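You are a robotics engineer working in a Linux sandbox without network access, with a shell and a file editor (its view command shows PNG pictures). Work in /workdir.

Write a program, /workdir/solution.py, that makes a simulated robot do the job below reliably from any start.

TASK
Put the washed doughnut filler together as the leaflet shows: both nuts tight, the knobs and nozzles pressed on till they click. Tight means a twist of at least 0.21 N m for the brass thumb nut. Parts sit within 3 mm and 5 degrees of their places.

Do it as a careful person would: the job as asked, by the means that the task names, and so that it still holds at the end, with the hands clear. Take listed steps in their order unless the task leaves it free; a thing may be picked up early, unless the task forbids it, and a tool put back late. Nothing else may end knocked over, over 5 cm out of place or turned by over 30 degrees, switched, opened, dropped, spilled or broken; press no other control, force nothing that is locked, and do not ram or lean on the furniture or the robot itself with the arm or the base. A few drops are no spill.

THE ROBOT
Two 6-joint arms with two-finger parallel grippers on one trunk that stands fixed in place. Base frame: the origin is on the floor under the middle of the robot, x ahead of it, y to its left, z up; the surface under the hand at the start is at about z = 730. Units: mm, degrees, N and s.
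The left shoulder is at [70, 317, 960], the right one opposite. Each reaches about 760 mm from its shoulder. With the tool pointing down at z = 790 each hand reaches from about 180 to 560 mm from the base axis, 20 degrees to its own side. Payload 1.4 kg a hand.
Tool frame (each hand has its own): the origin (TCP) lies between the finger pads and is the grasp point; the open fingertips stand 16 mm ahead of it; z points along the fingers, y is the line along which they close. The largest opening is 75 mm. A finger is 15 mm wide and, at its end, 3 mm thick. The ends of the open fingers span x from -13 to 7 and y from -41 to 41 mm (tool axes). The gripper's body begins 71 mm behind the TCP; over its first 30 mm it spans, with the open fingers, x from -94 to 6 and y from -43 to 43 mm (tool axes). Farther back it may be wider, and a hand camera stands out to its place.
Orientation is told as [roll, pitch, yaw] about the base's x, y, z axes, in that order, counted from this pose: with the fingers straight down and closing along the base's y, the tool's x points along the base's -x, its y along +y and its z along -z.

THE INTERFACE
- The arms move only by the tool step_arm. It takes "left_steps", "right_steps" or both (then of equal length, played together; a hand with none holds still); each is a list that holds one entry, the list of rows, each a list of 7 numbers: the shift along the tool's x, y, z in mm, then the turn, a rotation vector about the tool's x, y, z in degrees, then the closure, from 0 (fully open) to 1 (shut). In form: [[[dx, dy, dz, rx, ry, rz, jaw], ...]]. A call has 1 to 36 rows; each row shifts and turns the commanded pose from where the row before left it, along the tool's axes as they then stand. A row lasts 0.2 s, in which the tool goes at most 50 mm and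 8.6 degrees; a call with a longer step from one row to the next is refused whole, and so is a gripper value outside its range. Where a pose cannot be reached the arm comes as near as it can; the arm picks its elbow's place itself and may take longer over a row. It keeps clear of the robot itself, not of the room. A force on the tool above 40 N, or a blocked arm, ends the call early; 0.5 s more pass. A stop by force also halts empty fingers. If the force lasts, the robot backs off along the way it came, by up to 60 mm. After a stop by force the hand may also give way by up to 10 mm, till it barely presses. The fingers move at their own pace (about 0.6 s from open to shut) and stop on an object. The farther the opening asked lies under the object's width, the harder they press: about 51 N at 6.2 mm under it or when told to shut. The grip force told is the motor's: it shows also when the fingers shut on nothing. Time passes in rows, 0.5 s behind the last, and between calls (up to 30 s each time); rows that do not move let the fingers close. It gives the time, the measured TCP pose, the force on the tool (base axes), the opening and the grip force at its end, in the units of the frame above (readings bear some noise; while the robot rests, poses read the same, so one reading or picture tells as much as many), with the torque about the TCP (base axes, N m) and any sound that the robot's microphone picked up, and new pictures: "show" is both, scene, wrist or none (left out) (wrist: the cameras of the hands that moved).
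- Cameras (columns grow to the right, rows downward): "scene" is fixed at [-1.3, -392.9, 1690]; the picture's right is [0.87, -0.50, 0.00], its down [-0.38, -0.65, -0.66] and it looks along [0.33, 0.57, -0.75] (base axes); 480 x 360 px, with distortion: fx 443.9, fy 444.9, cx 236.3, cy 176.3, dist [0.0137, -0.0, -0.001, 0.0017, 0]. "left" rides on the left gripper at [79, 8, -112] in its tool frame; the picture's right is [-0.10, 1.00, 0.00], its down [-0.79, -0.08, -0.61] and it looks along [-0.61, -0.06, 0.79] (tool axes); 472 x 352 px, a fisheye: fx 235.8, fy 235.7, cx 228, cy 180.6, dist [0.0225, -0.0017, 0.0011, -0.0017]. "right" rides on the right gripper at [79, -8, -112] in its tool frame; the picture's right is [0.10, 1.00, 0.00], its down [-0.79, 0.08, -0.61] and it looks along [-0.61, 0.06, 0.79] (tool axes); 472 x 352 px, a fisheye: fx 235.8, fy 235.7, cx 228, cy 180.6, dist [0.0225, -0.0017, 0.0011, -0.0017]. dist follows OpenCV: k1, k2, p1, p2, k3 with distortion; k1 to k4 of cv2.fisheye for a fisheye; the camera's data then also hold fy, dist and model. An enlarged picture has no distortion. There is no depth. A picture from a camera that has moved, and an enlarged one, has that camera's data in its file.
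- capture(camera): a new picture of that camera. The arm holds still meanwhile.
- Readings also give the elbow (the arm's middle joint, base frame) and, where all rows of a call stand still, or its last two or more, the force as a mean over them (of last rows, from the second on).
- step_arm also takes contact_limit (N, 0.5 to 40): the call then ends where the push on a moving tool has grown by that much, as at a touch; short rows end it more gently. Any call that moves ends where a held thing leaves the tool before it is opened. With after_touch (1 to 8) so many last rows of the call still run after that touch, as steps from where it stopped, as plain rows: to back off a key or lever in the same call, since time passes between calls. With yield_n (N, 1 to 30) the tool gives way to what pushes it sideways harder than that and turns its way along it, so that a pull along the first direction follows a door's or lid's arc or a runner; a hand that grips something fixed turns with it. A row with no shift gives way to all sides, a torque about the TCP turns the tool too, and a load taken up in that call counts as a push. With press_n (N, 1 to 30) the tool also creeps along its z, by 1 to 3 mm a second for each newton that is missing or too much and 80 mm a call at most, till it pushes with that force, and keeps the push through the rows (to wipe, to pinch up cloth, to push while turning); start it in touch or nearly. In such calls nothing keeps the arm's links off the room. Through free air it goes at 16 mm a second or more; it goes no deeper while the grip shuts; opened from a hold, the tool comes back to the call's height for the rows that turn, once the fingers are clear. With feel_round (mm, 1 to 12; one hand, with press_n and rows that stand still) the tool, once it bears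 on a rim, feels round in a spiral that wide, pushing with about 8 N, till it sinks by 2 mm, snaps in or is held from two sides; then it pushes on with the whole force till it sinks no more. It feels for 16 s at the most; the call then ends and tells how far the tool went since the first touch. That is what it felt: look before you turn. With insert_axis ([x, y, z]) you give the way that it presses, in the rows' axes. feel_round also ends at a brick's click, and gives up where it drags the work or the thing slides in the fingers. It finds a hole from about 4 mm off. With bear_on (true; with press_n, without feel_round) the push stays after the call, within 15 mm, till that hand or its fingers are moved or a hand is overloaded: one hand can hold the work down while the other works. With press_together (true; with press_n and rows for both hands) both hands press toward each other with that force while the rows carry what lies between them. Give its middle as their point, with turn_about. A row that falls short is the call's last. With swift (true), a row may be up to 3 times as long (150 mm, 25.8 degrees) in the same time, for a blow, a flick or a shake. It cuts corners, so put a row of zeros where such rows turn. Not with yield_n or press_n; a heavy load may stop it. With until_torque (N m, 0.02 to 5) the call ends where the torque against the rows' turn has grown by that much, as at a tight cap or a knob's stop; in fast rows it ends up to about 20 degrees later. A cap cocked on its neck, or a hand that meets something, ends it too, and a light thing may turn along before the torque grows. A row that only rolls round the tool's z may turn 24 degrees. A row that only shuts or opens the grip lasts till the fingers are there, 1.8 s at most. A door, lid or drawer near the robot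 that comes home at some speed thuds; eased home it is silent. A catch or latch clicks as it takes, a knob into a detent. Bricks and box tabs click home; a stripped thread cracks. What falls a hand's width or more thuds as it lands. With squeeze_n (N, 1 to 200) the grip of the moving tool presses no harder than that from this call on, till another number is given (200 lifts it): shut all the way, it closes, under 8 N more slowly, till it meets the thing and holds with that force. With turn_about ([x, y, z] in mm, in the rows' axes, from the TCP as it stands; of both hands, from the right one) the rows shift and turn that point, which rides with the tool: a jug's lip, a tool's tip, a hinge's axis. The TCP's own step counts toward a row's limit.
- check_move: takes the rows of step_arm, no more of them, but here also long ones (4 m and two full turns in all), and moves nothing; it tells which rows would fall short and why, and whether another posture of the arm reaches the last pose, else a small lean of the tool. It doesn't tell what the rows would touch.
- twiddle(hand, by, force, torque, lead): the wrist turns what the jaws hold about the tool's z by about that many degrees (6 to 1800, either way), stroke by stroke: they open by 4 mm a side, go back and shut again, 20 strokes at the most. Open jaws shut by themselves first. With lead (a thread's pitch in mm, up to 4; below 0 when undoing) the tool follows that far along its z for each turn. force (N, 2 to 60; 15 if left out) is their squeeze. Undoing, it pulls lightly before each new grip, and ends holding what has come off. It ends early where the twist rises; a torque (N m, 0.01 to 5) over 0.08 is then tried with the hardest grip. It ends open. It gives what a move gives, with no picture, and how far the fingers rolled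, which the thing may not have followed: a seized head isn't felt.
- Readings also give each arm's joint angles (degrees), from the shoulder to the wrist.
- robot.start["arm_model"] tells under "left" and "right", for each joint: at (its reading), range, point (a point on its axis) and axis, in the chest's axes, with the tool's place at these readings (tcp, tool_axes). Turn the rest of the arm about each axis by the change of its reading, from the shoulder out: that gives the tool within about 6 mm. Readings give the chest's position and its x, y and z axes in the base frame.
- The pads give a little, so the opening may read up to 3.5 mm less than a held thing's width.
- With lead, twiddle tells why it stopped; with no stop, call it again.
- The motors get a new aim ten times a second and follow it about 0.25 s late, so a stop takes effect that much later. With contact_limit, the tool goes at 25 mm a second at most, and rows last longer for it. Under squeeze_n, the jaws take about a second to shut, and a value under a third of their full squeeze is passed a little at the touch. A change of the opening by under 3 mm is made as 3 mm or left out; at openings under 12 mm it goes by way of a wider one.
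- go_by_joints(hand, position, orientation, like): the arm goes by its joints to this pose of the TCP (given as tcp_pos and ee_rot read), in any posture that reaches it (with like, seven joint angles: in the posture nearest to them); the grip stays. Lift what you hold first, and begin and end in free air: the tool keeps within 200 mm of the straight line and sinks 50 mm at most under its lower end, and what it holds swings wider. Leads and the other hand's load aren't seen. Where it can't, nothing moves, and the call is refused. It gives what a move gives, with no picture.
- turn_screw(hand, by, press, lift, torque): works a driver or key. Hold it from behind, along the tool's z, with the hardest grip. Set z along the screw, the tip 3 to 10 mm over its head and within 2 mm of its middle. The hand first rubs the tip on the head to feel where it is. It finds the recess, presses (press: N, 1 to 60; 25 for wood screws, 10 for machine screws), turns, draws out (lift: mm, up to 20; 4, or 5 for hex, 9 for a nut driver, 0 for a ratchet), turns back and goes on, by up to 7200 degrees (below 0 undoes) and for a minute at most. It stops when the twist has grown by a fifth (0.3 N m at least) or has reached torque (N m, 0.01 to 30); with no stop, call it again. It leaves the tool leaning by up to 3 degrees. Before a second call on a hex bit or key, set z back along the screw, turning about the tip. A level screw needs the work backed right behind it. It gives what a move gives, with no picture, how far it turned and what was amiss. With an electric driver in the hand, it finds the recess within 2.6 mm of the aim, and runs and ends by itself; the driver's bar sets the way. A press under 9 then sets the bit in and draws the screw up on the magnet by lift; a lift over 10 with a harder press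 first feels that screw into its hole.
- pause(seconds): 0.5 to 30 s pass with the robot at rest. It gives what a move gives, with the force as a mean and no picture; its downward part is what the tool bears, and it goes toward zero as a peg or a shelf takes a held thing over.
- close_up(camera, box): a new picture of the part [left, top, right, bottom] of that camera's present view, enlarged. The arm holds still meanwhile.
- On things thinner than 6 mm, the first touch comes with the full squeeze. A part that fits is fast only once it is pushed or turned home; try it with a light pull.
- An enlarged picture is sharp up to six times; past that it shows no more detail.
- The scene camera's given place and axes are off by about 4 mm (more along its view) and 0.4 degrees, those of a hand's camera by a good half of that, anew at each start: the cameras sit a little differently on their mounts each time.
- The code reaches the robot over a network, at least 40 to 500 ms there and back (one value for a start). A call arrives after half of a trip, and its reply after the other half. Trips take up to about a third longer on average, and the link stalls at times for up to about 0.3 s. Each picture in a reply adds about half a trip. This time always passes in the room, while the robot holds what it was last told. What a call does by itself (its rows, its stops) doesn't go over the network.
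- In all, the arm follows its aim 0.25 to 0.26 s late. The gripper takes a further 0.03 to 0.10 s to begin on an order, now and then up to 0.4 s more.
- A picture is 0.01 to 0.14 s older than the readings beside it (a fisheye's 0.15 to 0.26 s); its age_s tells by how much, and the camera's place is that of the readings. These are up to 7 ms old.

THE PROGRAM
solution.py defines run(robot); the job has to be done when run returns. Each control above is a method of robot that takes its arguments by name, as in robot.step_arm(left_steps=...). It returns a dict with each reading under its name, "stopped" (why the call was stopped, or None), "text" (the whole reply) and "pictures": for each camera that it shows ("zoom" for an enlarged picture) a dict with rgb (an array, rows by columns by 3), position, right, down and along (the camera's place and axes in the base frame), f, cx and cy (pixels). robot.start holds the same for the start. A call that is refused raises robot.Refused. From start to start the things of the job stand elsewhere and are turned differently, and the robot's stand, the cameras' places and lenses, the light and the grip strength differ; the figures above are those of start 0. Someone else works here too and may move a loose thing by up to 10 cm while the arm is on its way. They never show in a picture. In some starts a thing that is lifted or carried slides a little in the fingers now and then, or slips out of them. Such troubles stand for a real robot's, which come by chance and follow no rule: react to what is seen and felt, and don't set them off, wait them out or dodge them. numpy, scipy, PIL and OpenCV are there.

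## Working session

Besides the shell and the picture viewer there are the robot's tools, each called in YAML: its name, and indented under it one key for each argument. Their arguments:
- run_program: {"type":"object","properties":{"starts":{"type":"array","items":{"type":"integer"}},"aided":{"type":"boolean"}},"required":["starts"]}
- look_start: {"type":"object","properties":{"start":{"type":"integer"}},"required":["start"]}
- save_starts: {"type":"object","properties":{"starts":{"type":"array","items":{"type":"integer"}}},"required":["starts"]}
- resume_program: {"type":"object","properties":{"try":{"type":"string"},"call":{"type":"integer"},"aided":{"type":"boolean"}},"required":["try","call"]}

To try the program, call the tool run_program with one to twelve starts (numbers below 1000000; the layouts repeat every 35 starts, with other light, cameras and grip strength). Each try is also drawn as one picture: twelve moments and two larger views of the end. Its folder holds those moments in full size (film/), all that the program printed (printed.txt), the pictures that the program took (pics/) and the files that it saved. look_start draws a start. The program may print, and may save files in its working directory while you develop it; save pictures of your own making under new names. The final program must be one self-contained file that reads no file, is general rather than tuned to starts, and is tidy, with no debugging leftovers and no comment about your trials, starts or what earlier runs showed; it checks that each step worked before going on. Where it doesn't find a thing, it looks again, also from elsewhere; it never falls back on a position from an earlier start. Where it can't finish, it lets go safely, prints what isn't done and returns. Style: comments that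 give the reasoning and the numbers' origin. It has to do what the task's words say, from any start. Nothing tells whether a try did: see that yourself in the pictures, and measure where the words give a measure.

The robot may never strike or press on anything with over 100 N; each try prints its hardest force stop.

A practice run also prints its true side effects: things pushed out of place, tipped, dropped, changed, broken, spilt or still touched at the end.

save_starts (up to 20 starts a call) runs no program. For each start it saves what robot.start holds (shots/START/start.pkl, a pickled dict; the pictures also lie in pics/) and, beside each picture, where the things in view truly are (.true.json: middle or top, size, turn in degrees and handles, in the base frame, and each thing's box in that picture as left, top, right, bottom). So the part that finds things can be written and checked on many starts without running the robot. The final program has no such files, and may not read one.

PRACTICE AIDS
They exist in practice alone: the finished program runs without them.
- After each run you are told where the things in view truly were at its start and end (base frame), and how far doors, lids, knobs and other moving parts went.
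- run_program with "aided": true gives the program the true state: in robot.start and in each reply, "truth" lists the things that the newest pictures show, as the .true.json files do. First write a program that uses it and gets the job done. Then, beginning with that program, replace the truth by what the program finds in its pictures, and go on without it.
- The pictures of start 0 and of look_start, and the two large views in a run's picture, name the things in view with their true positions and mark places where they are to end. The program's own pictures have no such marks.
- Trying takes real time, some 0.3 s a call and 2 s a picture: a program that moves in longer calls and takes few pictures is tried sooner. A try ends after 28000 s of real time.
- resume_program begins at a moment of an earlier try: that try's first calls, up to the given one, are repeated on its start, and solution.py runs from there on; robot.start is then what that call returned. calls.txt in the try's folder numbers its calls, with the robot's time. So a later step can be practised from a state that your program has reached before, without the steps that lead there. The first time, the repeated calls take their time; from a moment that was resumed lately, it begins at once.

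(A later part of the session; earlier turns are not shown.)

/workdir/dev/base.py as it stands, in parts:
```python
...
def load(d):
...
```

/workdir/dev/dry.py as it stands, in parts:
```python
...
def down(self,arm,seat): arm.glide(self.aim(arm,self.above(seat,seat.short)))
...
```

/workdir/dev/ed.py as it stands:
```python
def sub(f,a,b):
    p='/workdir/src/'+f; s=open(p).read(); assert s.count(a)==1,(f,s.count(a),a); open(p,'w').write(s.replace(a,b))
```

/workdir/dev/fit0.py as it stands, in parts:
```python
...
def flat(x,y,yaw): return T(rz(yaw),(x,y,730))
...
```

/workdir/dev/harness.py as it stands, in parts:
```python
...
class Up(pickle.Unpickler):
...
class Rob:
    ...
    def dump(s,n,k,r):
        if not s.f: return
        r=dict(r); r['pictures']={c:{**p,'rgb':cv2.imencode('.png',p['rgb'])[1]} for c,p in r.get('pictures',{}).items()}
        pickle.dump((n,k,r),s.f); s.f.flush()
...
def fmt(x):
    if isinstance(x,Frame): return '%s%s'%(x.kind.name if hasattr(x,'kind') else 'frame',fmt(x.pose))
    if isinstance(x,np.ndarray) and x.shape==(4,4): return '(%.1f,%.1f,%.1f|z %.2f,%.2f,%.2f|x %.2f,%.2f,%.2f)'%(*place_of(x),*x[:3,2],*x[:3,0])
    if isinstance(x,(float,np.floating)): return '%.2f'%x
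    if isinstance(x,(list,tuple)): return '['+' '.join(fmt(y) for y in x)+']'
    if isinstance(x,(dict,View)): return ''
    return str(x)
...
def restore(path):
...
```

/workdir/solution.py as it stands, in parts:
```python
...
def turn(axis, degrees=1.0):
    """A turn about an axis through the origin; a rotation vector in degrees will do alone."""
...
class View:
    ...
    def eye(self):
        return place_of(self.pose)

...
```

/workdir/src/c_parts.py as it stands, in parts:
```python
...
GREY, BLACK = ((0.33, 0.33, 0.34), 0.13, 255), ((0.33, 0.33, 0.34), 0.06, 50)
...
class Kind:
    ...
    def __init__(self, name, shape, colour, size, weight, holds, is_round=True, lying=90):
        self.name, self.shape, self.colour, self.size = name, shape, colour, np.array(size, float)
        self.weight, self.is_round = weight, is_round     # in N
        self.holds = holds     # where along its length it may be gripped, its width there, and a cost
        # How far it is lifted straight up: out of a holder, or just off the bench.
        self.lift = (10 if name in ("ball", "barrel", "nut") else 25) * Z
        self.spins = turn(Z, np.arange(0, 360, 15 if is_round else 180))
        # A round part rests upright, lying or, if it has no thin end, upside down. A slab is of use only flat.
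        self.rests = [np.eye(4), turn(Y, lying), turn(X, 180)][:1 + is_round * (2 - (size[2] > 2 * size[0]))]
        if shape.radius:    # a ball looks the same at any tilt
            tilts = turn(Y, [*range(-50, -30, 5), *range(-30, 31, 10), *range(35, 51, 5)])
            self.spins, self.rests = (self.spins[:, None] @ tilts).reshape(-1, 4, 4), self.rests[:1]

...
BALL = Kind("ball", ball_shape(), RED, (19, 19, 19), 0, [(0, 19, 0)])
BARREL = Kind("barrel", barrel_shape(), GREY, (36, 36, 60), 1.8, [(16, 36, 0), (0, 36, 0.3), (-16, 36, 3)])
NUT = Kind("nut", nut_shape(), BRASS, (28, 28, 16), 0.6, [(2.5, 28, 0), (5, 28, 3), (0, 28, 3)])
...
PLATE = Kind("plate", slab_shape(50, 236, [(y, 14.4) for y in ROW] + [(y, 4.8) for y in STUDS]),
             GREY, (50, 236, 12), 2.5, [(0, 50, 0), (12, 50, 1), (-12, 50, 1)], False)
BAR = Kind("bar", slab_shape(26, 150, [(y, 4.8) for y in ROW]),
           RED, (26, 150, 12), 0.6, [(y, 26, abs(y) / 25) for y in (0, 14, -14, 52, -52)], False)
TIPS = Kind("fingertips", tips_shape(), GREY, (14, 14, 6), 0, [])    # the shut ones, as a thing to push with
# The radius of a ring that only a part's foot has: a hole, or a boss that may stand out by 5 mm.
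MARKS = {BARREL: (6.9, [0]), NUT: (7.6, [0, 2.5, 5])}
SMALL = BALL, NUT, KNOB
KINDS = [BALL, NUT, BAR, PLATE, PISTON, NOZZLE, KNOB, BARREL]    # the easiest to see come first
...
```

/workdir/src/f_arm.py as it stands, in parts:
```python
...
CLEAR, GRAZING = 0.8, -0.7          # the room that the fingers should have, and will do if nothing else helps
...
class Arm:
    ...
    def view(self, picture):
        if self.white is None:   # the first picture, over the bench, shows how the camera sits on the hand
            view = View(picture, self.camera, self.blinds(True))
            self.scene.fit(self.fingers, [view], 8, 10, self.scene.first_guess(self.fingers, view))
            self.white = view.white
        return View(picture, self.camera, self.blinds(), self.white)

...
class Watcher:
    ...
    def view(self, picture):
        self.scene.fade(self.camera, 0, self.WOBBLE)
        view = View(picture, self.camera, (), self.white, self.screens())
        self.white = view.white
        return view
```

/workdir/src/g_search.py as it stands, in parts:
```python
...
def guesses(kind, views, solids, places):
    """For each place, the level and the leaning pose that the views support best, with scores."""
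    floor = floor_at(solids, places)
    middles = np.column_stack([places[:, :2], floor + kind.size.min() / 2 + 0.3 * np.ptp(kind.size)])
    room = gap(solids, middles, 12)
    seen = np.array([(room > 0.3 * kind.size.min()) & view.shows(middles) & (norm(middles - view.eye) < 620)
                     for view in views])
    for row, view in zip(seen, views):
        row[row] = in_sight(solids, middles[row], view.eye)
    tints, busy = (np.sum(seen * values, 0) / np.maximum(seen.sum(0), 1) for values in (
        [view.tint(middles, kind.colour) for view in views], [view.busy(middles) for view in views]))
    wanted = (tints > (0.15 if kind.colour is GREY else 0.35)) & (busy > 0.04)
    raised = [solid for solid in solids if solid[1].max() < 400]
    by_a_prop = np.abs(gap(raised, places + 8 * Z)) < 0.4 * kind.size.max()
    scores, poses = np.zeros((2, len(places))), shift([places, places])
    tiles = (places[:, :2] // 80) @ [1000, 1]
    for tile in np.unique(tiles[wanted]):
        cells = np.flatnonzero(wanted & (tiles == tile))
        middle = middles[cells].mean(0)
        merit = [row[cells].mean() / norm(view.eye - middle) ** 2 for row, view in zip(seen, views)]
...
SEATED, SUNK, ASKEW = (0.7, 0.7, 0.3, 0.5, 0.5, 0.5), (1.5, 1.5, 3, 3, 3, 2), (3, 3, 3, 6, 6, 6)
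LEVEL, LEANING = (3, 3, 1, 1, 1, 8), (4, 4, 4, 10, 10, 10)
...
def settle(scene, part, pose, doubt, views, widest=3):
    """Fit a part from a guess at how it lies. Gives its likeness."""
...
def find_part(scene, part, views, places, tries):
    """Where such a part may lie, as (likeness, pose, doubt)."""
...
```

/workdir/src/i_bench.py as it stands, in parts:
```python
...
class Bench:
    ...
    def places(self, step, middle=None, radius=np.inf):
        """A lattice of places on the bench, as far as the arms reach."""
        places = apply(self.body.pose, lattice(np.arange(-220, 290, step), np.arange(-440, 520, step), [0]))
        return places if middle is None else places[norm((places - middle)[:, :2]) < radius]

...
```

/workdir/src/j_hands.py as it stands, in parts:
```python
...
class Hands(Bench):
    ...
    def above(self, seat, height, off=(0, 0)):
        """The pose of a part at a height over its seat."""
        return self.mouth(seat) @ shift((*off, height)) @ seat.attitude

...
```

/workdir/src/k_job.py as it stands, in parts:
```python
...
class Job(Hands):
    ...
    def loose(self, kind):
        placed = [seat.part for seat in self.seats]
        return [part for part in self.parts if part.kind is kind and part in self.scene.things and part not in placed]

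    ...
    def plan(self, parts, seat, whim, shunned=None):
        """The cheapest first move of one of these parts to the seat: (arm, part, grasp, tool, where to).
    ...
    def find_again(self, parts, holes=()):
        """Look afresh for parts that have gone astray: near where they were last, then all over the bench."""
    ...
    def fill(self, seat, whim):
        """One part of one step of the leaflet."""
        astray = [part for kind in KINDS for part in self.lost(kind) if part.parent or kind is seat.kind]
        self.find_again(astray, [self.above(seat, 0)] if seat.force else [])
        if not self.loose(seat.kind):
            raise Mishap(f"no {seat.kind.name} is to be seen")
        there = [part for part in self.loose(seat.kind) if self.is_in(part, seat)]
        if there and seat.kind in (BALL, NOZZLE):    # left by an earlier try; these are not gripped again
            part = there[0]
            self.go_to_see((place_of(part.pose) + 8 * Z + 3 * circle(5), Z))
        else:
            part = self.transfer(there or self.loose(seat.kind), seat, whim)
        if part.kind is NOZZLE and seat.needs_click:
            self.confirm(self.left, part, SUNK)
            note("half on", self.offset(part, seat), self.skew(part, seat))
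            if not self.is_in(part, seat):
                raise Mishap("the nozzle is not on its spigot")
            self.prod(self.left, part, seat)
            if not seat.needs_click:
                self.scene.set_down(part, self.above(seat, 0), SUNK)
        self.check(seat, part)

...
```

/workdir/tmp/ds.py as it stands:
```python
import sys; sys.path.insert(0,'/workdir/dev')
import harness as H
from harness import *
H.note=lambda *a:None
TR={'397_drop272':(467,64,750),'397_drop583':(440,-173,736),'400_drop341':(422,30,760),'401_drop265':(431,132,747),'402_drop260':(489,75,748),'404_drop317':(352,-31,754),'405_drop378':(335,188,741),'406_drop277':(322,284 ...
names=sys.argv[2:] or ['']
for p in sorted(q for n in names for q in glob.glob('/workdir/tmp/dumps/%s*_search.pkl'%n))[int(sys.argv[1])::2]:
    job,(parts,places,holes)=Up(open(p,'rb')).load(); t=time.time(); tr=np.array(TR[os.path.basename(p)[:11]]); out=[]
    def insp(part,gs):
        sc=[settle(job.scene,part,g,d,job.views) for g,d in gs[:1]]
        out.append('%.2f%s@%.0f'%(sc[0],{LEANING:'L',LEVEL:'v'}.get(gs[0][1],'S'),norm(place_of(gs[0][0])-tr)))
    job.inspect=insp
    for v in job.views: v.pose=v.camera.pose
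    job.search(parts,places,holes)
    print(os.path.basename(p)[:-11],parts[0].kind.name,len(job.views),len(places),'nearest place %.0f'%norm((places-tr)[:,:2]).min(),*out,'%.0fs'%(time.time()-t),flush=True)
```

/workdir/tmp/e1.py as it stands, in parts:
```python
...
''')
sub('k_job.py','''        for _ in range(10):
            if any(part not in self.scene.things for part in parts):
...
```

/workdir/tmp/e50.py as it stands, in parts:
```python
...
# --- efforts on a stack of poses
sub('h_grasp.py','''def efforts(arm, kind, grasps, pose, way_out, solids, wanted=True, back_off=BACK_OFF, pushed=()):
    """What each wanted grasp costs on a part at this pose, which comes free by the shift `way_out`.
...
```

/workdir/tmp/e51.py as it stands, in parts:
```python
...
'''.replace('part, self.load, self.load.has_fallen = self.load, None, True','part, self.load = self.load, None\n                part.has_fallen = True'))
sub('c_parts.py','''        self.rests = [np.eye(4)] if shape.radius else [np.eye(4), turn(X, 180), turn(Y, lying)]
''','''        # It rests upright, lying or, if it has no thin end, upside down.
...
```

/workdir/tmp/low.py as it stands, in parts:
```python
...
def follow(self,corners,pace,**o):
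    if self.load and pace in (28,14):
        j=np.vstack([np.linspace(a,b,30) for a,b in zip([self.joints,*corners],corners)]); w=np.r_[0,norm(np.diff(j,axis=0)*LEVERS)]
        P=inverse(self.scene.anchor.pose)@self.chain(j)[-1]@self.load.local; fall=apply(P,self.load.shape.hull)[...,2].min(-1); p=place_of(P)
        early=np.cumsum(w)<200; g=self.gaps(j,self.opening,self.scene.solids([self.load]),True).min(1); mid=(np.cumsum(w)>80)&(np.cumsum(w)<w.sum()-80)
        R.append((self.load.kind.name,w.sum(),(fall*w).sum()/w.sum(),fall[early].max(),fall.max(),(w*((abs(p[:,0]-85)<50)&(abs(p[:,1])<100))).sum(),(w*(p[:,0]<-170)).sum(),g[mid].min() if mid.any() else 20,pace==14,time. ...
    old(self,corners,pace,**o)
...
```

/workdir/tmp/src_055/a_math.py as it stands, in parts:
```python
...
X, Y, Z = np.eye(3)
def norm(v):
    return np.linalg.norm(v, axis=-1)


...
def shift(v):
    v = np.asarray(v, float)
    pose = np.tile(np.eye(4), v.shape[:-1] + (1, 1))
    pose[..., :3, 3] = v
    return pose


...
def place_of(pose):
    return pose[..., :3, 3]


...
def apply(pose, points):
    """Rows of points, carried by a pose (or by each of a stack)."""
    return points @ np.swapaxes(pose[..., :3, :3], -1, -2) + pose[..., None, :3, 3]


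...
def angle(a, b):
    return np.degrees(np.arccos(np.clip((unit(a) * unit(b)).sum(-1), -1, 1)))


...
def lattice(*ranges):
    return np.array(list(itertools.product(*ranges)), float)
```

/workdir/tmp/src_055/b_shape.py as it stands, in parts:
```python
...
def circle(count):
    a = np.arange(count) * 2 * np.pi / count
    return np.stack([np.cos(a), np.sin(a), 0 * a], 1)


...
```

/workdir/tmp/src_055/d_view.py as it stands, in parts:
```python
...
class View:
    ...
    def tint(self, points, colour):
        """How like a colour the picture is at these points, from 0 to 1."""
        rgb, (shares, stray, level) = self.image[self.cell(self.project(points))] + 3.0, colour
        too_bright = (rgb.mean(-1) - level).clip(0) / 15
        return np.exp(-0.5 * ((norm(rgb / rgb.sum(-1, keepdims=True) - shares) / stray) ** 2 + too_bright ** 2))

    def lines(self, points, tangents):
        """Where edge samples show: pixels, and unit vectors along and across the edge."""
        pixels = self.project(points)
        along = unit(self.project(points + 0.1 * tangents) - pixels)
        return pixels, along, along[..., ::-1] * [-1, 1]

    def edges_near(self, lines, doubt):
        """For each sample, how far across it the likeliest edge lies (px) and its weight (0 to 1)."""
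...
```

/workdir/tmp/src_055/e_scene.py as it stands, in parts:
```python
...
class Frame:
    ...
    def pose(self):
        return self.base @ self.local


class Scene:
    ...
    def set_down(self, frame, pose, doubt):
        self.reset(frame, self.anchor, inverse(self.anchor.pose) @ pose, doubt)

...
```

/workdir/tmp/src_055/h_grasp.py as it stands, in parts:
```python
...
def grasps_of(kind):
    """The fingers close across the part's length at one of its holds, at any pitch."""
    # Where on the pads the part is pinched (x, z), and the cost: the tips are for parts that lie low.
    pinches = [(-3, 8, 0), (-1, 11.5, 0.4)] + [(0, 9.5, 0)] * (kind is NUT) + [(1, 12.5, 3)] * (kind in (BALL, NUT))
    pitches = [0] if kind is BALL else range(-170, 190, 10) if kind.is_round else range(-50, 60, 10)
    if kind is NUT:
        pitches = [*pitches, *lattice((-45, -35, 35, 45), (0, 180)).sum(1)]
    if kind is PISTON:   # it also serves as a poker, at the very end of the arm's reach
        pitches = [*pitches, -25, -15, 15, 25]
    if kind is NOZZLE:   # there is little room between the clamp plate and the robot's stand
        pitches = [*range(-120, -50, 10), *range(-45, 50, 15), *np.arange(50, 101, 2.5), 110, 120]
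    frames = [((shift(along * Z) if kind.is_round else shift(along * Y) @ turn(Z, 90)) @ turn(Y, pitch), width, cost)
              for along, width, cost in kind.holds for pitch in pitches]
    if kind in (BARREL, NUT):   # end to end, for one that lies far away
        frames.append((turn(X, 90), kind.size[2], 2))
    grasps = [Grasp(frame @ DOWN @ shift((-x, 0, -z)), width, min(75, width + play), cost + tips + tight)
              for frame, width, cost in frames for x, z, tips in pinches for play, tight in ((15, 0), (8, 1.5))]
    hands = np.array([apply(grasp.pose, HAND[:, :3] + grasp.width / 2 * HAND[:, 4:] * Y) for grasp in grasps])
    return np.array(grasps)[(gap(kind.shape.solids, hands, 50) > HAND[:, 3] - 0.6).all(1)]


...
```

```bash
cd /workdir && python - <<'E'
import sys; sys.path.insert(0,'dev')
from ed import sub
sub('g_search.py','''    tints, busy = (np.sum(seen * values, 0) / np.maximum(seen.sum(0), 1) for values in (
        [view.tint(middles, kind.colour) for view in views], [view.busy(middles) for view in views]))
''','''    probes = middles + (0 * X[None] if kind.is_round else 0.38 * kind.size[0] * circle(6))[:, None]    # off a hole
    tints, busy = (np.sum(seen * values, 0) / np.maximum(seen.sum(0), 1) for values in (
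        [view.tint(probes, kind.colour).mean(0) for view in views], [view.busy(middles) for view in views]))
''')
E
sed -i "s/'406_drop792':(385,-45,755)/'406_drop792':(375,-38,755)/" tmp/ds.py
python tmp/ds.py 0 > tmp/o0.txt 2>&1 & python tmp/ds.py 1 > tmp/o1.txt 2>&1; wait; sort tmp/o0.txt tmp/o1.txt
```

```text
397_drop272_0278 plate 3 3847 nearest place 0 0.50L@3 0.31L@58 0.30L@55 0.31L@9 14s
397_drop272_0288 plate 3 3847 nearest place 0 0.51L@3 0.47S@251 0.41S@259 0.33L@53 15s
397_drop583_0589 bar 3 1668 nearest place 12 0.33L@26 0.24L@56 0.20L@27 0.17L@42 6s
397_drop583_0596 bar 2 1711 nearest place 12 0.25L@27 0.21L@54 0.19L@74 0.18S@47 4s
400_drop341_0347 plate 3 3843 nearest place 1 0.67L@1 0.43L@55 0.36v@12 0.40L@55 15s
400_drop341_0361 plate 3 3845 nearest place 1 0.64L@1 0.42L@55 0.40L@28 0.27v@12 13s
401_drop265_0273 plate 4 3854 nearest place 2 0.48L@31 0.25L@62 0.34L@31 0.27L@65 17s
401_drop265_0291 plate 6 3849 nearest place 2 0.11S@165 18s
402_drop260_0268 plate 4 3838 nearest place 2 0.54v@1 0.34v@55 0.32v@54 0.29v@27 18s
402_drop260_0285 plate 4 3854 nearest place 2 0.54v@0 0.37v@55 0.33v@27 0.31v@11 18s
404_drop317_0323 plate 3 3856 nearest place 2 0.58L@1 0.28v@54 0.36L@55 0.25L@111 12s
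404_drop317_0332 plate 3 3820 nearest place 2 0.73L@1 0.49L@54 0.47L@56 0.39L@27 12s
405_drop378_0386 plate 4 3845 nearest place 1 0.36v@4 0.24v@55 0.24v@13 0.24v@10 16s
405_drop378_0396 plate 3 3285 nearest place 1 0.35L@3 0.25L@13 0.23L@35 0.20L@62 11s
406_drop277_0289 plate 6 3855 nearest place 1 0.50v@1 0.34v@55 0.31v@55 0.30v@28 16s
406_drop792_0798 bar 3 3846 nearest place 1 0.11L@8 4s
406_drop792_0820 bar 14 30720 nearest place 1 9s
407_drop368_0374 plate 3 3849 nearest place 2 0.61L@1 0.42L@54 0.36L@27 0.34L@9 14s
407_drop368_0384 plate 3 3841 nearest place 2 0.59L@1 0.41L@54 0.32v@11 0.35L@27 11s
408_drop277_0283 plate 3 3843 nearest place 1 0.65S@1 0.46L@55 0.27L@55 0.19v@9 11s
408_drop627_0633 bar 3 3608 nearest place 1 0.49S@7 0.17L@8 6s
```

```bash
cd /workdir && python - <<'E'
import sys; sys.path.insert(0,'dev')
from ed import sub
sub('g_search.py','''    middles = np.column_stack([places[:, :2], floor + kind.size.min() / 2 + 0.3 * np.ptp(kind.size)])
''','''    rise = 0.3 * np.ptp(kind.size) if kind.is_round else 9    # between lying and standing, or up to a slab's top
    middles = np.column_stack([places[:, :2], floor + kind.size.min() / 2 + rise])
''')
E
python tmp/ds.py 0 > tmp/o0.txt 2>&1 & python tmp/ds.py 1 > tmp/o1.txt 2>&1; wait; sort tmp/o0.txt tmp/o1.txt
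```

```text
397_drop272_0278 plate 3 3847 nearest place 0 0.50L@3 0.31L@58 0.30L@55 0.31L@9 12s
397_drop272_0288 plate 3 3847 nearest place 0 0.51L@3 0.47S@251 0.41S@259 0.34L@54 14s
397_drop583_0589 bar 3 1668 nearest place 12 0.19L@31 0.15L@75 0.13L@51 0.11L@35 6s
397_drop583_0596 bar 2 1711 nearest place 12 0.34L@69 0.31L@31 0.30L@44 0.19L@22 4s
400_drop341_0347 plate 3 3843 nearest place 1 0.67L@1 0.43L@55 0.36v@12 0.40L@55 13s
400_drop341_0361 plate 3 3845 nearest place 1 0.64L@1 0.42L@55 0.40L@28 0.27v@12 11s
401_drop265_0273 plate 4 3854 nearest place 2 0.48L@31 0.34L@31 0.27L@65 0.26L@42 16s
401_drop265_0291 plate 6 3849 nearest place 2 0.11S@165 16s
402_drop260_0268 plate 4 3838 nearest place 2 0.54L@1 0.34v@55 0.32v@54 0.29v@27 18s
402_drop260_0285 plate 4 3854 nearest place 2 0.54L@0 0.37v@55 0.33v@27 0.31v@11 16s
404_drop317_0323 plate 3 3856 nearest place 2 0.58L@1 0.28v@53 0.42L@55 0.21v@58 12s
404_drop317_0332 plate 3 3820 nearest place 2 0.73L@1 0.49L@54 0.47L@56 0.39L@27 11s
405_drop378_0386 plate 4 3845 nearest place 1 0.36v@4 0.24v@55 0.24v@10 0.22v@36 16s
405_drop378_0396 plate 3 3285 nearest place 1 0.35L@3 0.25L@13 0.23L@59 0.19v@9 11s
406_drop277_0289 plate 6 3855 nearest place 1 0.50v@1 0.34v@55 0.31v@55 0.30v@27 17s
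406_drop792_0798 bar 3 3846 nearest place 1 0.48L@0 0.21v@14 0.17v@28 0.21L@12 5s
406_drop792_0820 bar 14 30720 nearest place 1 0.46L@1 0.30L@15 0.30L@25 0.28L@55 12s
407_drop368_0374 plate 3 3849 nearest place 2 0.61L@1 0.42L@54 0.36L@27 0.21v@13 14s
407_drop368_0384 plate 3 3841 nearest place 2 0.59L@1 0.41L@54 0.32v@11 0.35L@27 12s
408_drop277_0283 plate 3 3843 nearest place 1 0.65L@1 0.46L@55 0.47L@50 0.33L@110 10s
408_drop627_0633 bar 3 3608 nearest place 1 0.62v@0 0.36v@56 0.37L@54 0.34L@15 6s
```

```bash
cd /workdir && cat > tmp/dg.py <<'E'
import sys; sys.path.insert(0,'/workdir/dev')
import harness as H
from harness import *
N=[]
H.note=lambda w,*a:N.append(a) if w=='plan' else None
names='397_drop272_0278 400_drop341_0347 401_drop265_0273 402_drop260_0268 404_drop317_0323 405_drop378_0386 406_drop277_0289 406_drop792_0798 407_drop368_0374 408_drop277_0283 408_drop627_0633'.split()
for n in names[int(sys.argv[1])::2]:
    c='/workdir/tmp/dumps/%s.pose'%n
    job,(parts,places,holes)=Up(open('/workdir/tmp/dumps/%s_search.pkl'%n,'rb')).load(); part=parts[0]
    for v in job.views: v.pose=v.camera.pose
    if not os.path.exists(c): pickle.dump(max(find_part(job.scene,part,job.views,places,20),key=lambda r:r[0])[1],open(c,'wb'))
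    job.scene.set_down(part,pickle.load(open(c,'rb')),LEVEL); job.scene.things.append(part)
    seat=[s for s in job.seats if s.kind is part.kind][0]; out=[]
    for m in CLEAR,GRAZING:
        job.left.margin=job.right.margin=m; t=time.time(); N.clear(); p=job.plan([part],seat,0)
        out.append(('%s %s cost %.1f at %s pitch %.0f'%(N[0][0],'staged' if N[0][1] else 'direct',N[0][2],np.round(place_of(p[2].pose)),angle(p[2].pose[:3,2],-Z)) if p else 'NONE')+' %.0fs'%(time.time()-t))
    print(n,fmt(part),*out,sep=' | ',flush=True)
E
python tmp/dg.py 0 > tmp/o0.txt 2>&1 & python tmp/dg.py 1 > tmp/o1.txt 2>&1; wait; sort tmp/o0.txt tmp/o1.txt
```

```text
397_drop272_0278 | plate(466.7,62.3,752.5|z -0.03,-0.06,1.00|x 0.60,0.80,0.06) | left direct cost 1.6 at [ -0. -13.  12.] pitch 0 0s | left direct cost 1.6 at [ -0. -13.  12.] pitch 0 0s
400_drop341_0347 | plate(422.5,31.1,759.5|z 0.08,-0.05,1.00|x 0.36,0.93,0.02) | left direct cost 2.8 at [ -0. -19.   5.] pitch 30 0s | left direct cost 2.5 at [-0. -7.  9.] pitch 30 0s
401_drop265_0273 | plate(434.3,102.7,755.8|z 0.09,0.22,0.97|x -0.09,0.97,-0.21) | NONE 0s | NONE 0s
402_drop260_0268 | plate(488.8,74.6,748.2|z 0.01,0.02,1.00|x -0.49,-0.87,0.02) | left direct cost 5.1 at [ -0. -15.  11.] pitch 10 0s | left direct cost 4.6 at [-0. -3. 11.] pitch 10 0s
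404_drop317_0323 | plate(352.7,-30.4,754.5|z 0.00,0.26,0.97|x -0.02,-0.97,0.26) | NONE 0s | left direct cost 2.5 at [-0. -1. 12.] pitch 0 0s
405_drop378_0386 | plate(334.2,186.8,737.3|z 0.00,0.01,1.00|x 0.98,0.20,-0.01) | left direct cost 1.5 at [ 0.  1. 11.] pitch 10 0s | left direct cost 1.5 at [ 0.  1. 11.] pitch 10 0s
406_drop277_0289 | plate(321.7,284.7,736.9|z 0.00,-0.00,1.00|x -0.99,0.11,0.00) | left direct cost 1.5 at [-0. -1. 12.] pitch 0 0s | left direct cost 1.5 at [-0. -1. 12.] pitch 0 0s
406_drop792_0798 | bar(375.3,-38.2,754.7|z -0.11,-0.06,0.99|x -0.00,-1.00,-0.06) | left direct cost 5.4 at [  0. -13.  11.] pitch 10 0s | left direct cost 5.3 at [-0. 11.  8.] pitch 0 0s
407_drop368_0374 | plate(381.3,13.3,759.3|z 0.09,-0.02,1.00|x 0.19,0.98,0.00) | left direct cost 0.0 at [-0. -3.  8.] pitch 0 0s | left direct cost 0.0 at [-0. -3.  8.] pitch 0 0s
408_drop277_0283 | plate(392.2,-22.3,754.9|z -0.02,0.28,0.96|x 0.07,-0.96,0.28) | NONE 0s | left direct cost 3.7 at [-0. -1. 12.] pitch 0 0s
408_drop627_0633 | bar(397.0,-81.8,760.6|z 0.00,-0.00,1.00|x -0.09,1.00,0.00) | left direct cost 7.3 at [-0. 10.  7.] pitch 10 0s | left direct cost 6.8 at [ -0. -55.   8.] pitch 0 0s
```

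```bash
cd /workdir && python - <<'E'
import sys; sys.path.insert(0,'dev')
from ed import sub
sub('c_parts.py','''             GREY, (50, 236, 12), 2.5, [(0, 50, 0), (12, 50, 1), (-12, 50, 1)], False)''','''             GREY, (50, 236, 12), 2.5, [(y, 50, (y / 12) ** 2 / (1 + (y / 45) ** 2)) for y in (0, 12, -12, 30, -30, 50, -50)], False)''')
sub('c_parts.py','''[(y, 50, (y / 12) ** 2 / (1 + (y / 45) ** 2)) for y in (0, 12, -12, 30, -30, 50, -50)], False)''','''[(y, 50, abs(y) ** 1.3 / 25) for y in (0, 12, -12, 30, -30, 50, -50)], False)''')
sub('h_grasp.py''','''[(1, 12.5, 3)] * (kind in (BALL, NUT))
''','''[(1, 12.5, 3)] * (kind in (BALL, NUT))
    pinches += [(0, 14, 3)] * (not kind.is_round)    # for a slab that leans sideways
''')
E
python tmp/dg.py 0 > tmp/o0.txt 2>&1 & python tmp/dg.py 1 > tmp/o1.txt 2>&1; wait; sort tmp/o0.txt tmp/o1.txt
```

```text
397_drop272_0278 | plate(466.7,62.3,752.5|z -0.03,-0.06,1.00|x 0.60,0.80,0.06) | left direct cost 1.7 at [ -0. -13.  12.] pitch 0 0s | left direct cost 1.7 at [ -0. -13.  12.] pitch 0 0s
400_drop341_0347 | plate(422.5,31.1,759.5|z 0.08,-0.05,1.00|x 0.36,0.93,0.02) | left direct cost 2.8 at [ -0. -19.   5.] pitch 30 0s | left direct cost 2.5 at [-0. -7.  9.] pitch 30 0s
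401_drop265_0273 | plate(434.3,102.7,755.8|z 0.09,0.22,0.97|x -0.09,0.97,-0.21) | NONE 0s | left direct cost 8.7 at [ 0. 30. 14.] pitch 0 0s
402_drop260_0268 | plate(488.8,74.6,748.2|z 0.01,0.02,1.00|x -0.49,-0.87,0.02) | left direct cost 5.1 at [ -0. -15.  11.] pitch 10 0s | left direct cost 4.6 at [-0. -3. 11.] pitch 10 0s
404_drop317_0323 | plate(352.7,-30.4,754.5|z 0.00,0.26,0.97|x -0.02,-0.97,0.26) | left direct cost 3.9 at [-0. -2. 14.] pitch 10 0s | left direct cost 2.5 at [-0. -1. 12.] pitch 0 0s
405_drop378_0386 | plate(334.2,186.8,737.3|z 0.00,0.01,1.00|x 0.98,0.20,-0.01) | left direct cost 1.5 at [ 0.  1. 11.] pitch 10 0s | left direct cost 1.5 at [ 0.  1. 11.] pitch 10 0s
406_drop277_0289 | plate(321.7,284.7,736.9|z 0.00,-0.00,1.00|x -0.99,0.11,0.00) | left direct cost 1.5 at [-0. -1. 12.] pitch 0 0s | left direct cost 1.5 at [-0. -1. 12.] pitch 0 0s
406_drop792_0798 | bar(375.3,-38.2,754.7|z -0.11,-0.06,0.99|x -0.00,-1.00,-0.06) | left direct cost 5.4 at [  0. -13.  11.] pitch 10 0s | left direct cost 5.3 at [-0. 11.  8.] pitch 0 0s
407_drop368_0374 | plate(381.3,13.3,759.3|z 0.09,-0.02,1.00|x 0.19,0.98,0.00) | left direct cost 0.0 at [-0. -3.  8.] pitch 0 0s | left direct cost 0.0 at [-0. -3.  8.] pitch 0 0s
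408_drop277_0283 | plate(392.2,-22.3,754.9|z -0.02,0.28,0.96|x 0.07,-0.96,0.28) | left direct cost 4.0 at [-0. -2. 14.] pitch 10 0s | left direct cost 3.7 at [-0. -1. 12.] pitch 0 0s
408_drop627_0633 | bar(397.0,-81.8,760.6|z 0.00,-0.00,1.00|x -0.09,1.00,0.00) | left direct cost 7.3 at [-0. 10.  7.] pitch 10 0s | left direct cost 6.8 at [ -0. -55.   8.] pitch 0 0s
```

```bash
cd /workdir && python - <<'E'
import sys; sys.path.insert(0,'dev')
from ed import sub
sub('k_job.py','''        self.find_again(astray, [self.above(seat, 0)] if seat.force else [])
''','''        # A part that has slipped at its seat may stick anywhere on its way in.
        self.find_again(astray, [self.above(seat, up) for up in np.arange(0, seat.depth + 1, 16) if seat.force])
''')
E
cat > tmp/dr.py <<'E'
import sys; sys.path.insert(0,'/workdir/dev')
import harness as H
from harness import *
H.note=lambda *a:None
for n,c in (('405_drop378_0400','405_drop378_0386'),('405_drop378_0390','405_drop378_0386'),('397_drop272_0282','397_drop272_0278'),('400_drop341_0355','400_drop341_0347'),('402_drop260_0289','402_drop260_0268'),('404_drop317_0335','404_drop317_0323'),('406_drop277_0297','406_drop277_0289'),('407_drop368_0387','407_drop368_0374'),('408_drop277_0287','408_drop277_0283')):
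    job,(part,gs,close,res)=Up(open('/workdir/tmp/dumps/%s_fit.pkl'%n,'rb')).load()
    pose=pickle.load(open('/workdir/tmp/dumps/%s.pose'%c,'rb')); s=settle(job.scene,part,pose,LEANING,close,6); view=close[0]; end=part.pose@shift(6*Z)
    tangents = np.cross(Z, circle(30)) @ end[:3, :3].T; slack = np.full(30, 0.7 * view.focal[0] / norm(view.eye - place_of(end)))
    print(n,'%.2f'%s,np.round([max(view.edges_near(view.lines(apply(end, r * circle(30) + off), tangents), slack)[1].mean() for off in lattice((-1.5, 0, 1.5), (-1.5, 0, 1.5), [0])) for r in (17.5,18,18.5,19,19.5,20,20.5)],2))
E
python tmp/dr.py
cat > tmp/dh.py <<'E'
import sys; sys.path.insert(0,'/workdir/dev')
import harness as H
from harness import *
N=[]
H.note=lambda w,*a:N.append(a) if w=='plan' else None
for d in sorted(glob.glob('/workdir/runs/057*')):
    job=restore(d+'/ck_prepared.pkl'); out=[]
    for seat in job.seats:
        if seat.kind in (PLATE,BAR):
            N.clear(); p=job.plan(job.loose(seat.kind),seat,0); out.append('%s %.1f %s'%(seat.kind.name,N[0][2],np.round(place_of(p[2].pose))) if p else 'NONE')
        l=job.loose(seat.kind)
        if l: job.scene.set_down(l[0],job.above(seat,-7.8*(seat.kind is NUT)),SUNK); seat.part=l[0]
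    print(d[-3:],*out)
E
python tmp/dh.py > tmp/o0.txt; SRC=/workdir/tmp/src_055 python tmp/dh.py > tmp/o1.txt; paste tmp/o0.txt tmp/o1.txt
```

```text
405_drop378_0400 0.25 [0.35 0.39 0.36 0.34 0.26 0.21 0.2 ]
405_drop378_0390 0.24 [0.17 0.3  0.23 0.2  0.11 0.17 0.13]
397_drop272_0282 0.56 [0.08 0.05 0.02 0.   0.   0.   0.  ]
400_drop341_0355 0.52 [0.22 0.21 0.1  0.02 0.   0.   0.  ]
402_drop260_0289 0.64 [0.04 0.01 0.   0.   0.   0.   0.  ]
404_drop317_0335 0.56 [0.14 0.07 0.01 0.   0.   0.   0.  ]
406_drop277_0297 0.43 [0.07 0.05 0.03 0.02 0.02 0.   0.  ]
407_drop368_0387 0.46 [0.19 0.09 0.1  0.13 0.03 0.01 0.  ]
408_drop277_0287 0.46 [0.12 0.08 0.12 0.07 0.12 0.04 0.01]
397 plate 0.6 [-0. -6.  6.] bar 7.0 [ -0. -21.   4.]	397 plate 0.6 [-0. -6.  6.] bar 7.0 [ -0. -21.   4.]
398 plate 0.0 [-0. -3.  8.] bar 3.7 [-0. -3. 11.]	398 plate 0.0 [-0. -3.  8.] bar 3.7 [-0. -3. 11.]
399 plate 0.1 [-0. -4.  7.] bar 4.7 [-0.  7.  5.]	399 plate 0.1 [-0. -4.  7.] bar 4.7 [-0.  7.  5.]
400 plate 0.1 [-0. -4.  7.] bar 4.9 [ -0. -21.   5.]	400 plate 0.1 [-0. -4.  7.] bar 4.9 [ -0. -21.   5.]
401 plate 0.1 [-0. -4.  7.] bar 4.1 [ -0. -20.   6.]	401 plate 0.1 [-0. -4.  7.] bar 4.1 [ -0. -20.   6.]
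402 plate 0.4 [-0. -6.  6.] bar 6.7 [ -0. -21.   4.]	402 plate 0.4 [-0. -6.  6.] bar 6.7 [ -0. -21.   4.]
403 plate 0.2 [-0. -4.  7.] bar 6.7 [-0.  7.  4.]	403 plate 0.2 [-0. -4.  7.] bar 6.7 [-0.  7.  4.]
404 plate 0.1 [-0. -4.  7.] bar 4.1 [ -0. -20.   6.]	404 plate 0.1 [-0. -4.  7.] bar 4.1 [ -0. -20.   6.]
405 plate 0.1 [-0. -4.  7.] bar 5.2 [-0.  7.  5.]	405 plate 0.1 [-0. -4.  7.] bar 5.2 [-0.  7.  5.]
406 plate 0.4 [-0. -6.  6.] bar 7.3 [-0.  7.  4.]	406 plate 0.4 [-0. -6.  6.] bar 7.3 [-0.  7.  4.]
407 plate 0.0 [-0. -3.  8.] bar 4.1 [-0.  8.  6.]	407 plate 0.0 [-0. -3.  8.] bar 4.1 [-0.  8.  6.]
408 plate 0.1 [-0. -4.  7.] bar 4.8 [-0.  7.  5.]	408 plate 0.1 [-0. -4.  7.] bar 4.8 [-0.  7.  5.]
```

```bash
cd /workdir && sed -i 's/(-1.5, 0, 1.5), \[0\]))/(-1.5, 0, 1.5), [0,1.5,3]))/' tmp/dr.py && python tmp/dr.py
```

```text
405_drop378_0400 0.25 [0.47 0.44 0.38 0.47 0.26 0.3  0.36]
405_drop378_0390 0.24 [0.3  0.3  0.34 0.38 0.4  0.36 0.52]
397_drop272_0282 0.56 [0.17 0.12 0.02 0.   0.   0.   0.  ]
400_drop341_0355 0.52 [0.22 0.21 0.13 0.06 0.01 0.01 0.01]
402_drop260_0289 0.64 [0.17 0.13 0.03 0.01 0.   0.   0.  ]
404_drop317_0335 0.56 [0.14 0.07 0.01 0.   0.   0.   0.  ]
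406_drop277_0297 0.43 [0.08 0.08 0.06 0.07 0.04 0.04 0.06]
407_drop368_0387 0.46 [0.19 0.16 0.12 0.13 0.03 0.01 0.  ]
408_drop277_0287 0.46 [0.13 0.13 0.13 0.07 0.12 0.04 0.01]
```

```bash
cd /workdir && python - <<'E'
import sys; sys.path.insert(0,'dev')
from ed import sub
sub('c_parts.py','''# The radius of a ring that only a part's foot has: a hole, or a boss that may stand out by 5 mm.
MARKS = {BARREL: (6.9, [0]), NUT: (7.6, [0, 2.5, 5])}
''','''# The radius of a ring that only a part's foot has, and how far it may stand out: a hole, a boss, a counterbore.
MARKS = {BARREL: (6.9, [0]), NUT: (7.6, [0, 2.5, 5]), PLATE: (19, [0, 1.5, 3])}
''')
sub('c_parts.py','''        # A round part rests upright, lying or, if it has no thin end, upside down. A slab is of use only flat.
        self.rests = [np.eye(4), turn(Y, lying), turn(X, 180)][:1 + is_round * (2 - (size[2] > 2 * size[0]))]
''','''        # A round part rests upright, lying or, if it has no thin end, upside down. A slab lies flat.
        ways = 1 if not is_round else 2 if size[2] > 2 * size[0] else 3
        self.rests = [np.eye(4), turn(Y, lying), turn(X, 180)][:ways]
''')
E
cat dev/build.py; python dev/build.py; awk 'length>120{print FILENAME": "FNR}' solution.py; grep -n "note(\|# dev\|traceback" solution.py | head; diff tmp/solution_056.py solution.py; cat tmp/sol_dev.py | head -30
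```

```text
"""Joins src/*.py into the single-file program, leaving out the development notes."""
import glob,re,ast,sys
out=[]
for f in sorted(glob.glob('/workdir/src/*.py')):
    lines=[l for l in open(f).read().rstrip('\n').split('\n') if not re.match(r'\s*note\(',l) and not l.endswith('# dev')]
    out.append('\n'.join(lines))
text='\n\n\n'.join(out)+'\n'
tree=ast.parse(text)
for fn in ast.walk(tree):
    if isinstance(fn,ast.FunctionDef):
        names=[n for n in ast.walk(fn) if isinstance(n,ast.Name)]
        unused={n.id for n in names if isinstance(n.ctx,ast.Store)}-{n.id for n in names if isinstance(n.ctx,ast.Load)}-{'_'}
        if unused: print('unused in',fn.name,unused)
words=re.findall(r'\w+',text)
for n in ast.walk(tree):
    if isinstance(n,(ast.FunctionDef,ast.ClassDef)) and words.count(n.name)<2 and not n.name.startswith('__'): print('never used',n.name)
open(sys.argv[1] if len(sys.argv)>1 else '/workdir/solution.py','w').write(text)
print(len(text.split('\n')),'lines; over 120:',sum(len(l)>120 for l in text.split('\n')))
2472 lines; over 120: 0
402,403c402,404
<         # It rests upright, lying or, if it has no thin end, upside down.
<         self.rests = [np.eye(4), turn(Y, lying), turn(X, 180)][:2 if size[2] > 2 * size[0] else 3]
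---
>         # A round part rests upright, lying or, if it has no thin end, upside down. A slab lies flat.
>         ways = 1 if not is_round else 2 if size[2] > 2 * size[0] else 3
>         self.rests = [np.eye(4), turn(Y, lying), turn(X, 180)][:ways]
427c428
<              GREY, (50, 236, 12), 2.5, [(0, 50, 0), (12, 50, 1), (-12, 50, 1)], False)
---
>              GREY, (50, 236, 12), 2.5, [(y, 50, abs(y) ** 1.3 / 25) for y in (0, 12, -12, 30, -30, 50, -50)], False)
431,432c432,433
< # The radius of a ring that only a part's foot has: a hole, or a boss that may stand out by 5 mm.
< MARKS = {BARREL: (6.9, [0]), NUT: (7.6, [0, 2.5, 5])}
---
> # The radius of a ring that only a part's foot has, and how far it may stand out: a hole, a boss, a counterbore.
> MARKS = {BARREL: (6.9, [0]), NUT: (7.6, [0, 2.5, 5]), PLATE: (19, [0, 1.5, 3])}
1104a1106,1114
>     def peril(self, joints):
>         """How bad a slip of the load would be at these joint readings: 0 where it would stay where it falls."""
>         if not self.load:
>             return 0 * joints[..., 0]
>         poses = inverse(self.scene.anchor.pose) @ self.chain(joints)[-1] @ self.load.local
>         fall, (x, y, _) = apply(poses, self.load.shape.hull)[..., 2].min(-1), np.moveaxis(place_of(poses), -1, 0)
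>         # 35 mm clear a small part that nobody has seen. What falls off the bench or into the hopper is lost.
>         return (fall - 35).clip(0) / 50 + (-150 - x).clip(0) / 20 + 5 * ((abs(x - 85) < 50) & (abs(y) < 100))
> 
1106,1107c1116,1120
<         """Go to joint readings by way of two corners, which are bred at random till the way is short and clear."""
<         ends = np.array([self.joints, goal])
---
>         """Go to joint readings by way of corners, which are bred at random till the way is short and clear.
> 
>         A load is also kept low and away from where it would be lost, which takes a third corner and more breeding.
>         """
>         ends, count = np.array([self.joints, goal]), 3 if self.load else 2
1114c1127
<             """The costs of legs, and by how much they come too near to things."""
---
>             """The cost of these legs, by how much they come too near to things, and the load's peril."""
1120c1133,1135
<             return norm((stops - starts) * LEVERS) * (1 + (lack.max(-1) ** 2).mean(-1) / 4) + 300 * fault, fault
---
>             lengths = norm((stops - starts) * LEVERS)
>             return np.sum([lengths * (1 + (lack.max(-1) ** 2).mean(-1) / 4) + 300 * fault, fault,
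>                            lengths * self.peril(joints).mean(-1)], 2)
1131c1146
<         for (least, slack), generation in itertools.product([(7, 1), (3, 2), (1, 3), (0, 5)], range(20)):
---
>         for (least, slack), generation in itertools.product([(7, 1), (3, 2), (1, 3), (0, 5)], range(10 * count)):
1133c1148
<                 corners = lattice(lifts[:, 0], lifts[:, 1])
---
>                 corners = np.linspace(*np.swapaxes(lattice(lifts[:, 0], lifts[:, 1]), 0, 1), count, axis=1)
1135,1137c1150,1152
<             costs, faults = (np.sum(judge(ends, corners, near_end), 2)
<                              + judge(corners[:, 0], corners[:, 1], between_corners))
<             best = costs.argmin()
---
>             costs, faults, perils = (judge(ends, corners[:, [0, -1]], near_end)
>                                      + judge(corners[:, :-1], corners[:, 1:], between_corners))
>             best = (costs + perils).argmin()
1139c1154,1155
<             if not faults[best] and (costs[best] < (1.3 + 0.3 * generation) * length + 30 or generation > 15):
---
>             is_good = costs[best] < (1.3 + 0.3 * generation) * length + 30 and perils[best] < 0.2 * length
>             if not faults[best] and (is_good or generation > 8 * count - 1):
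1142,1143c1158
<             steps = np.geomspace(2, 150, 24)[:, None, None] * self.chance.normal(size=(24, 2, 6)) / LEVERS
<             corners = np.concatenate([corners[[best]], corners[best] + steps * (self.chance.random((24, 2, 1)) < 0.7)])
---
>             corners = np.concatenate([corners[[best]], self.offspring(corners[best])])
1145a1161,1168
>     def offspring(self, corners):
>         """24 sets of corners near these, by 2 to 150 mm. With a load, every other one only shifts the tool."""
>         moved = self.chance.random((24, len(corners), 1)) < 1.4 / len(corners)
>         steps = np.geomspace(2, 150, 24)[:, None, None] * moved * self.chance.normal(size=(24, *corners.shape))
>         shifted = joints_of(shift(steps[..., :3]) @ self.chain(corners, False)[-1], self.shoulder)
>         shifted[::2 if self.load else 1] = np.nan
>         return np.where(np.isnan(shifted).any(-1, keepdims=True), corners + steps / LEVERS, shifted)
> 
1238c1261
<         yaws = [0] if upright else range(0, 360 if kind is NOZZLE else 180, 15)
---
>         yaws = [0] if upright else range(0, 360 if kind is NOZZLE else 180, 15 if kind.is_round else 5)
1240c1263,1266
<     if kind.is_round and kind is not BALL:
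---
>     if not kind.is_round:    # from the bench up to a tray, or from that up to a rail: steps of 12 mm
>         slope = turn(X, np.degrees(12 / (0.7 * kind.size[1])))
>         ways += [(shift(up * Z) @ turn(Z, yaw) @ slope, True) for up in (0, 12) for yaw in range(0, 360, 5)]
>     elif kind is not BALL:
1249c1275,1276
<     middles = np.column_stack([places[:, :2], floor + kind.size.min() / 2 + 0.3 * np.ptp(kind.size)])
---
>     rise = 0.3 * np.ptp(kind.size) if kind.is_round else 9    # between lying and standing, or up to a slab's top
>     middles = np.column_stack([places[:, :2], floor + kind.size.min() / 2 + rise])
1254a1282
>     probes = middles + (0 * X[None] if kind.is_round else 0.38 * kind.size[0] * circle(6))[:, None]    # off a hole
1256c1284
<         [view.tint(middles, kind.colour) for view in views], [view.busy(middles) for view in views]))
---
>         [view.tint(probes, kind.colour).mean(0) for view in views], [view.busy(middles) for view in views]))
1316a1345,1346
>     if not part.kind.is_round:    # a slab may lie on small parts, and have shifted them
>         return (gaps < -4).mean() < 0.05 and gaps.min() < 25
1399a1430,1432
>     if doubt is LEANING and not part.kind.is_round:    # its sides and its holes also match when slid along
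>         shifts = lattice(range(-15, 16, 3), range(-66, 67, 3), range(-10, 21, 5)) @ part.local[:3, :3].T
>         turns = (turns * [0.6, 2, 0.4]) @ part.local[:3, :3].T
1433a1467
>     pinches += [(0, 14, 3)] * (not kind.is_round)    # for a slab that leans sideways
1715c1749
<         if 0.6 * PLAIN < score < 1.6 * PLAIN and part.kind is not BALL:
---
>         if 0.6 * PLAIN < score < 1.6 * PLAIN and part.kind is not BALL or not part.kind.is_round:
2073c2107
<             for rest in kind.rests if kind.is_round else kind.rests[:1]:
---
>             for rest in kind.rests:
2284c2318,2319
<         self.find_again(astray, [self.above(seat, 0)] if seat.force else [])
---
>         # A part that has slipped at its seat may stick anywhere on its way in.
>         self.find_again(astray, [self.above(seat, up) for up in np.arange(0, seat.depth + 1, 16) if seat.force])
import sys; sys.path.insert(0,'/workdir/dev')
import harness as H
from harness import *
def body(job):
    try:
        for i,(name,seat,action) in enumerate(list(job.steps())[1:]):
            if i<getattr(job,'done',0): continue
            log('STEP',i,name); job.persist(seat,action); job.done=i+1
            checkpoint(job,'s%02d'%i)
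        log('ALL DONE'); print('all done')
    finally:
        job.withdraw()
H.print=lambda *a,**k: __import__('builtins').print(*a,**k) if k.get('file') or not str(a[0]).startswith('Trying') else None
def run(robot): H.run(robot,body)
```

```bash
cd /workdir && sed -e 's/np.linspace(a,b,30)/np.linspace(a,b,80)/' -e 's/(np.cumsum(w)>80)&(np.cumsum(w)<w.sum()-80)/(np.cumsum(w)>50)\&(np.cumsum(w)<w.sum()-50)/' tmp/low.py > tmp/low2.py && cat >> tmp/low2.py <<'E'
for k in dict.fromkeys(r[0] for r in R): print(k,'worst gaps',np.round(sorted(r[7] for r in R if r[0]==k)[:5],1))
E
python tmp/low2.py 057_start397 057_start399 057_start402 057_start405 > tmp/o0.txt 2>&1 & python tmp/low2.py 057_start398 057_start401 057_start406 057_start408 > tmp/o1.txt 2>&1; wait; cat tmp/o0.txt tmp/o1.txt
```

```text
057_start397  bal:1 1 2 bar:0 0 0 pla:1 nut:2 2 pis:3 3 3 bar:7 kno:0 0 0 noz:2 2 2 | gen 11.0 max 24 len 507 47s
057_start399  bal:1 1 5 bar:0 0 1 pla:0 nut:0 0 pis:3 3 3 bar:5 kno:0 0 0 noz:2 6>2 6>2 | gen 10.3 max 24 len 478 54s
057_start402  bal:1 1 4 bar:0 0 1 pla:0 nut:0 0 pis:3 3 3 bar:7 kno:0 0 0 noz:2 2 2 | gen 11.2 max 24 len 508 45s
057_start405  bal:1 [room ][room ][tip inf 180][pis inf 180][pis inf 180][pis inf 180]!!the ball lies where it cannot [ 20. 137.  11.] !!none bar:0 0 0 pla:0 nut:1 1 pis:3 3 3 bar:5 kno:0 0 0 noz:2 3 3 | gen 10.1 max 24 len 432 40s
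kind  len meanfall early max hopper edge mingap narrow cpu
ball [565.9  89.3  84.7 135.4   1.4   9.6  15.9   0.    1.5]
barrel [505.9  93.4  94.5 134.3  10.3   9.4  16.9   0.    1.1]
plate [627.9 103.1  62.7 173.    0.    0.   17.2   0.    1.9]
nut [560.  103.1  85.1 173.9   0.    1.9  17.1   0.    1.4]
piston [477.  116.7 110.4 178.3   0.3   0.   17.3   0.    1. ]
bar [723.4 107.6  56.4 222.4   0.    0.   17.    0.    1.8]
knob [377.5 136.2 145.1 215.4   0.    0.   16.9   0.    1.5]
nozzle [546.8  49.5  49.3  69.9   0.    0.   17.2   0.    2. ]
ball worst gaps [ 9.4 14.9 16.  16.4 16.8]
barrel worst gaps [12.9 16.2 16.4 16.5 16.8]
plate worst gaps [16.  16.2 16.5 20. ]
nut worst gaps [16.4 16.4 16.8 17.  17.3]
piston worst gaps [12.9 16.4 16.6 16.9 17.1]
bar worst gaps [16.3 16.5 17.5 17.6]
knob worst gaps [15.  15.7 15.8 16.3 16.8]
nozzle worst gaps [15.7 16.  16.3 16.6 16.6]
057_start398  bal:1 1 4 bar:0 1 1 pla:0 nut:0 1 pis:3 3 3 bar:4 kno:0 0 0 noz:8>3 9>2 9>2 | gen 12.6 max 104 len 531 72s
057_start401  bal:1 1 1 bar:0 0 1 pla:0 nut:3 [room ][room ][tip inf 180][pis 8 130][pis 8 130][pis 7 105][pis 5 55][pis 4 30]2 pis:3 3 3 bar:4 kno:0 0 0 noz:2 2 2 | gen 10.2 max 24 len 459 69s
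057_start406  bal:1 1 [room ]5 bar:0 1 3 pla:0 nut:[room ][room ][tip inf 180][pis 4 30][pis 4 30]3 [room ][room ][tip inf 180][pis 5 30][pis 5 30]4 pis:3 3 3 bar:7 kno:0 0 0 noz:2 2 2 | gen 11.6 max 24 len 480 76s
057_start408  bal:1 1 2 bar:0 0 1 pla:0 nut:1 [room ][room ][tip inf 180][pis 5 30][pis 4 30]3 pis:3 4 4 bar:5 kno:0 0 0 noz:2 7 6>2 | gen 10.9 max 24 len 475 62s
kind  len meanfall early max hopper edge mingap narrow cpu
ball [519.9  85.4  81.7 133.1   3.1   0.   17.2   0.    1.6]
barrel [625.   79.   71.  130.    6.9   4.9  17.3   0.    1.5]
plate [518.7 109.5  77.5 171.7   0.    0.   17.2   0.    1.9]
nut [559.2 110.4  99.9 181.4  23.    0.   16.9   0.    1.5]
piston [395.8  79.2  84.6 122.2   0.4   0.   17.6   0.    0.8]
bar [671.8 116.   53.9 216.2   0.    0.   17.2   0.    1.6]
knob [383.5 135.  142.3 216.6   0.    0.   16.7   0.    1.4]
nozzle [593.1  61.4  69.6  85.1   0.    0.   16.9   0.    2.3]
ball worst gaps [14.7 16.  16.2 16.2 16.7]
barrel worst gaps [15.7 15.9 15.9 16.1 16.4]
plate worst gaps [16.5 16.8 17.  18.4]
nut worst gaps [15.7 15.7 16.3 16.5 16.7]
piston worst gaps [14.4 14.5 15.2 15.3 15.6]
bar worst gaps [16.6 17.2 17.5 17.6]
knob worst gaps [14.9 15.1 15.3 16.1 16.2]
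nozzle worst gaps [13.8 14.1 14.7 14.9 15.5]
```

```bash
cd /workdir && cp solution.py tmp/solution_058.py && rm -rf tmp/src_058 && cp -r src tmp/src_058
```

```text
(no output)
```

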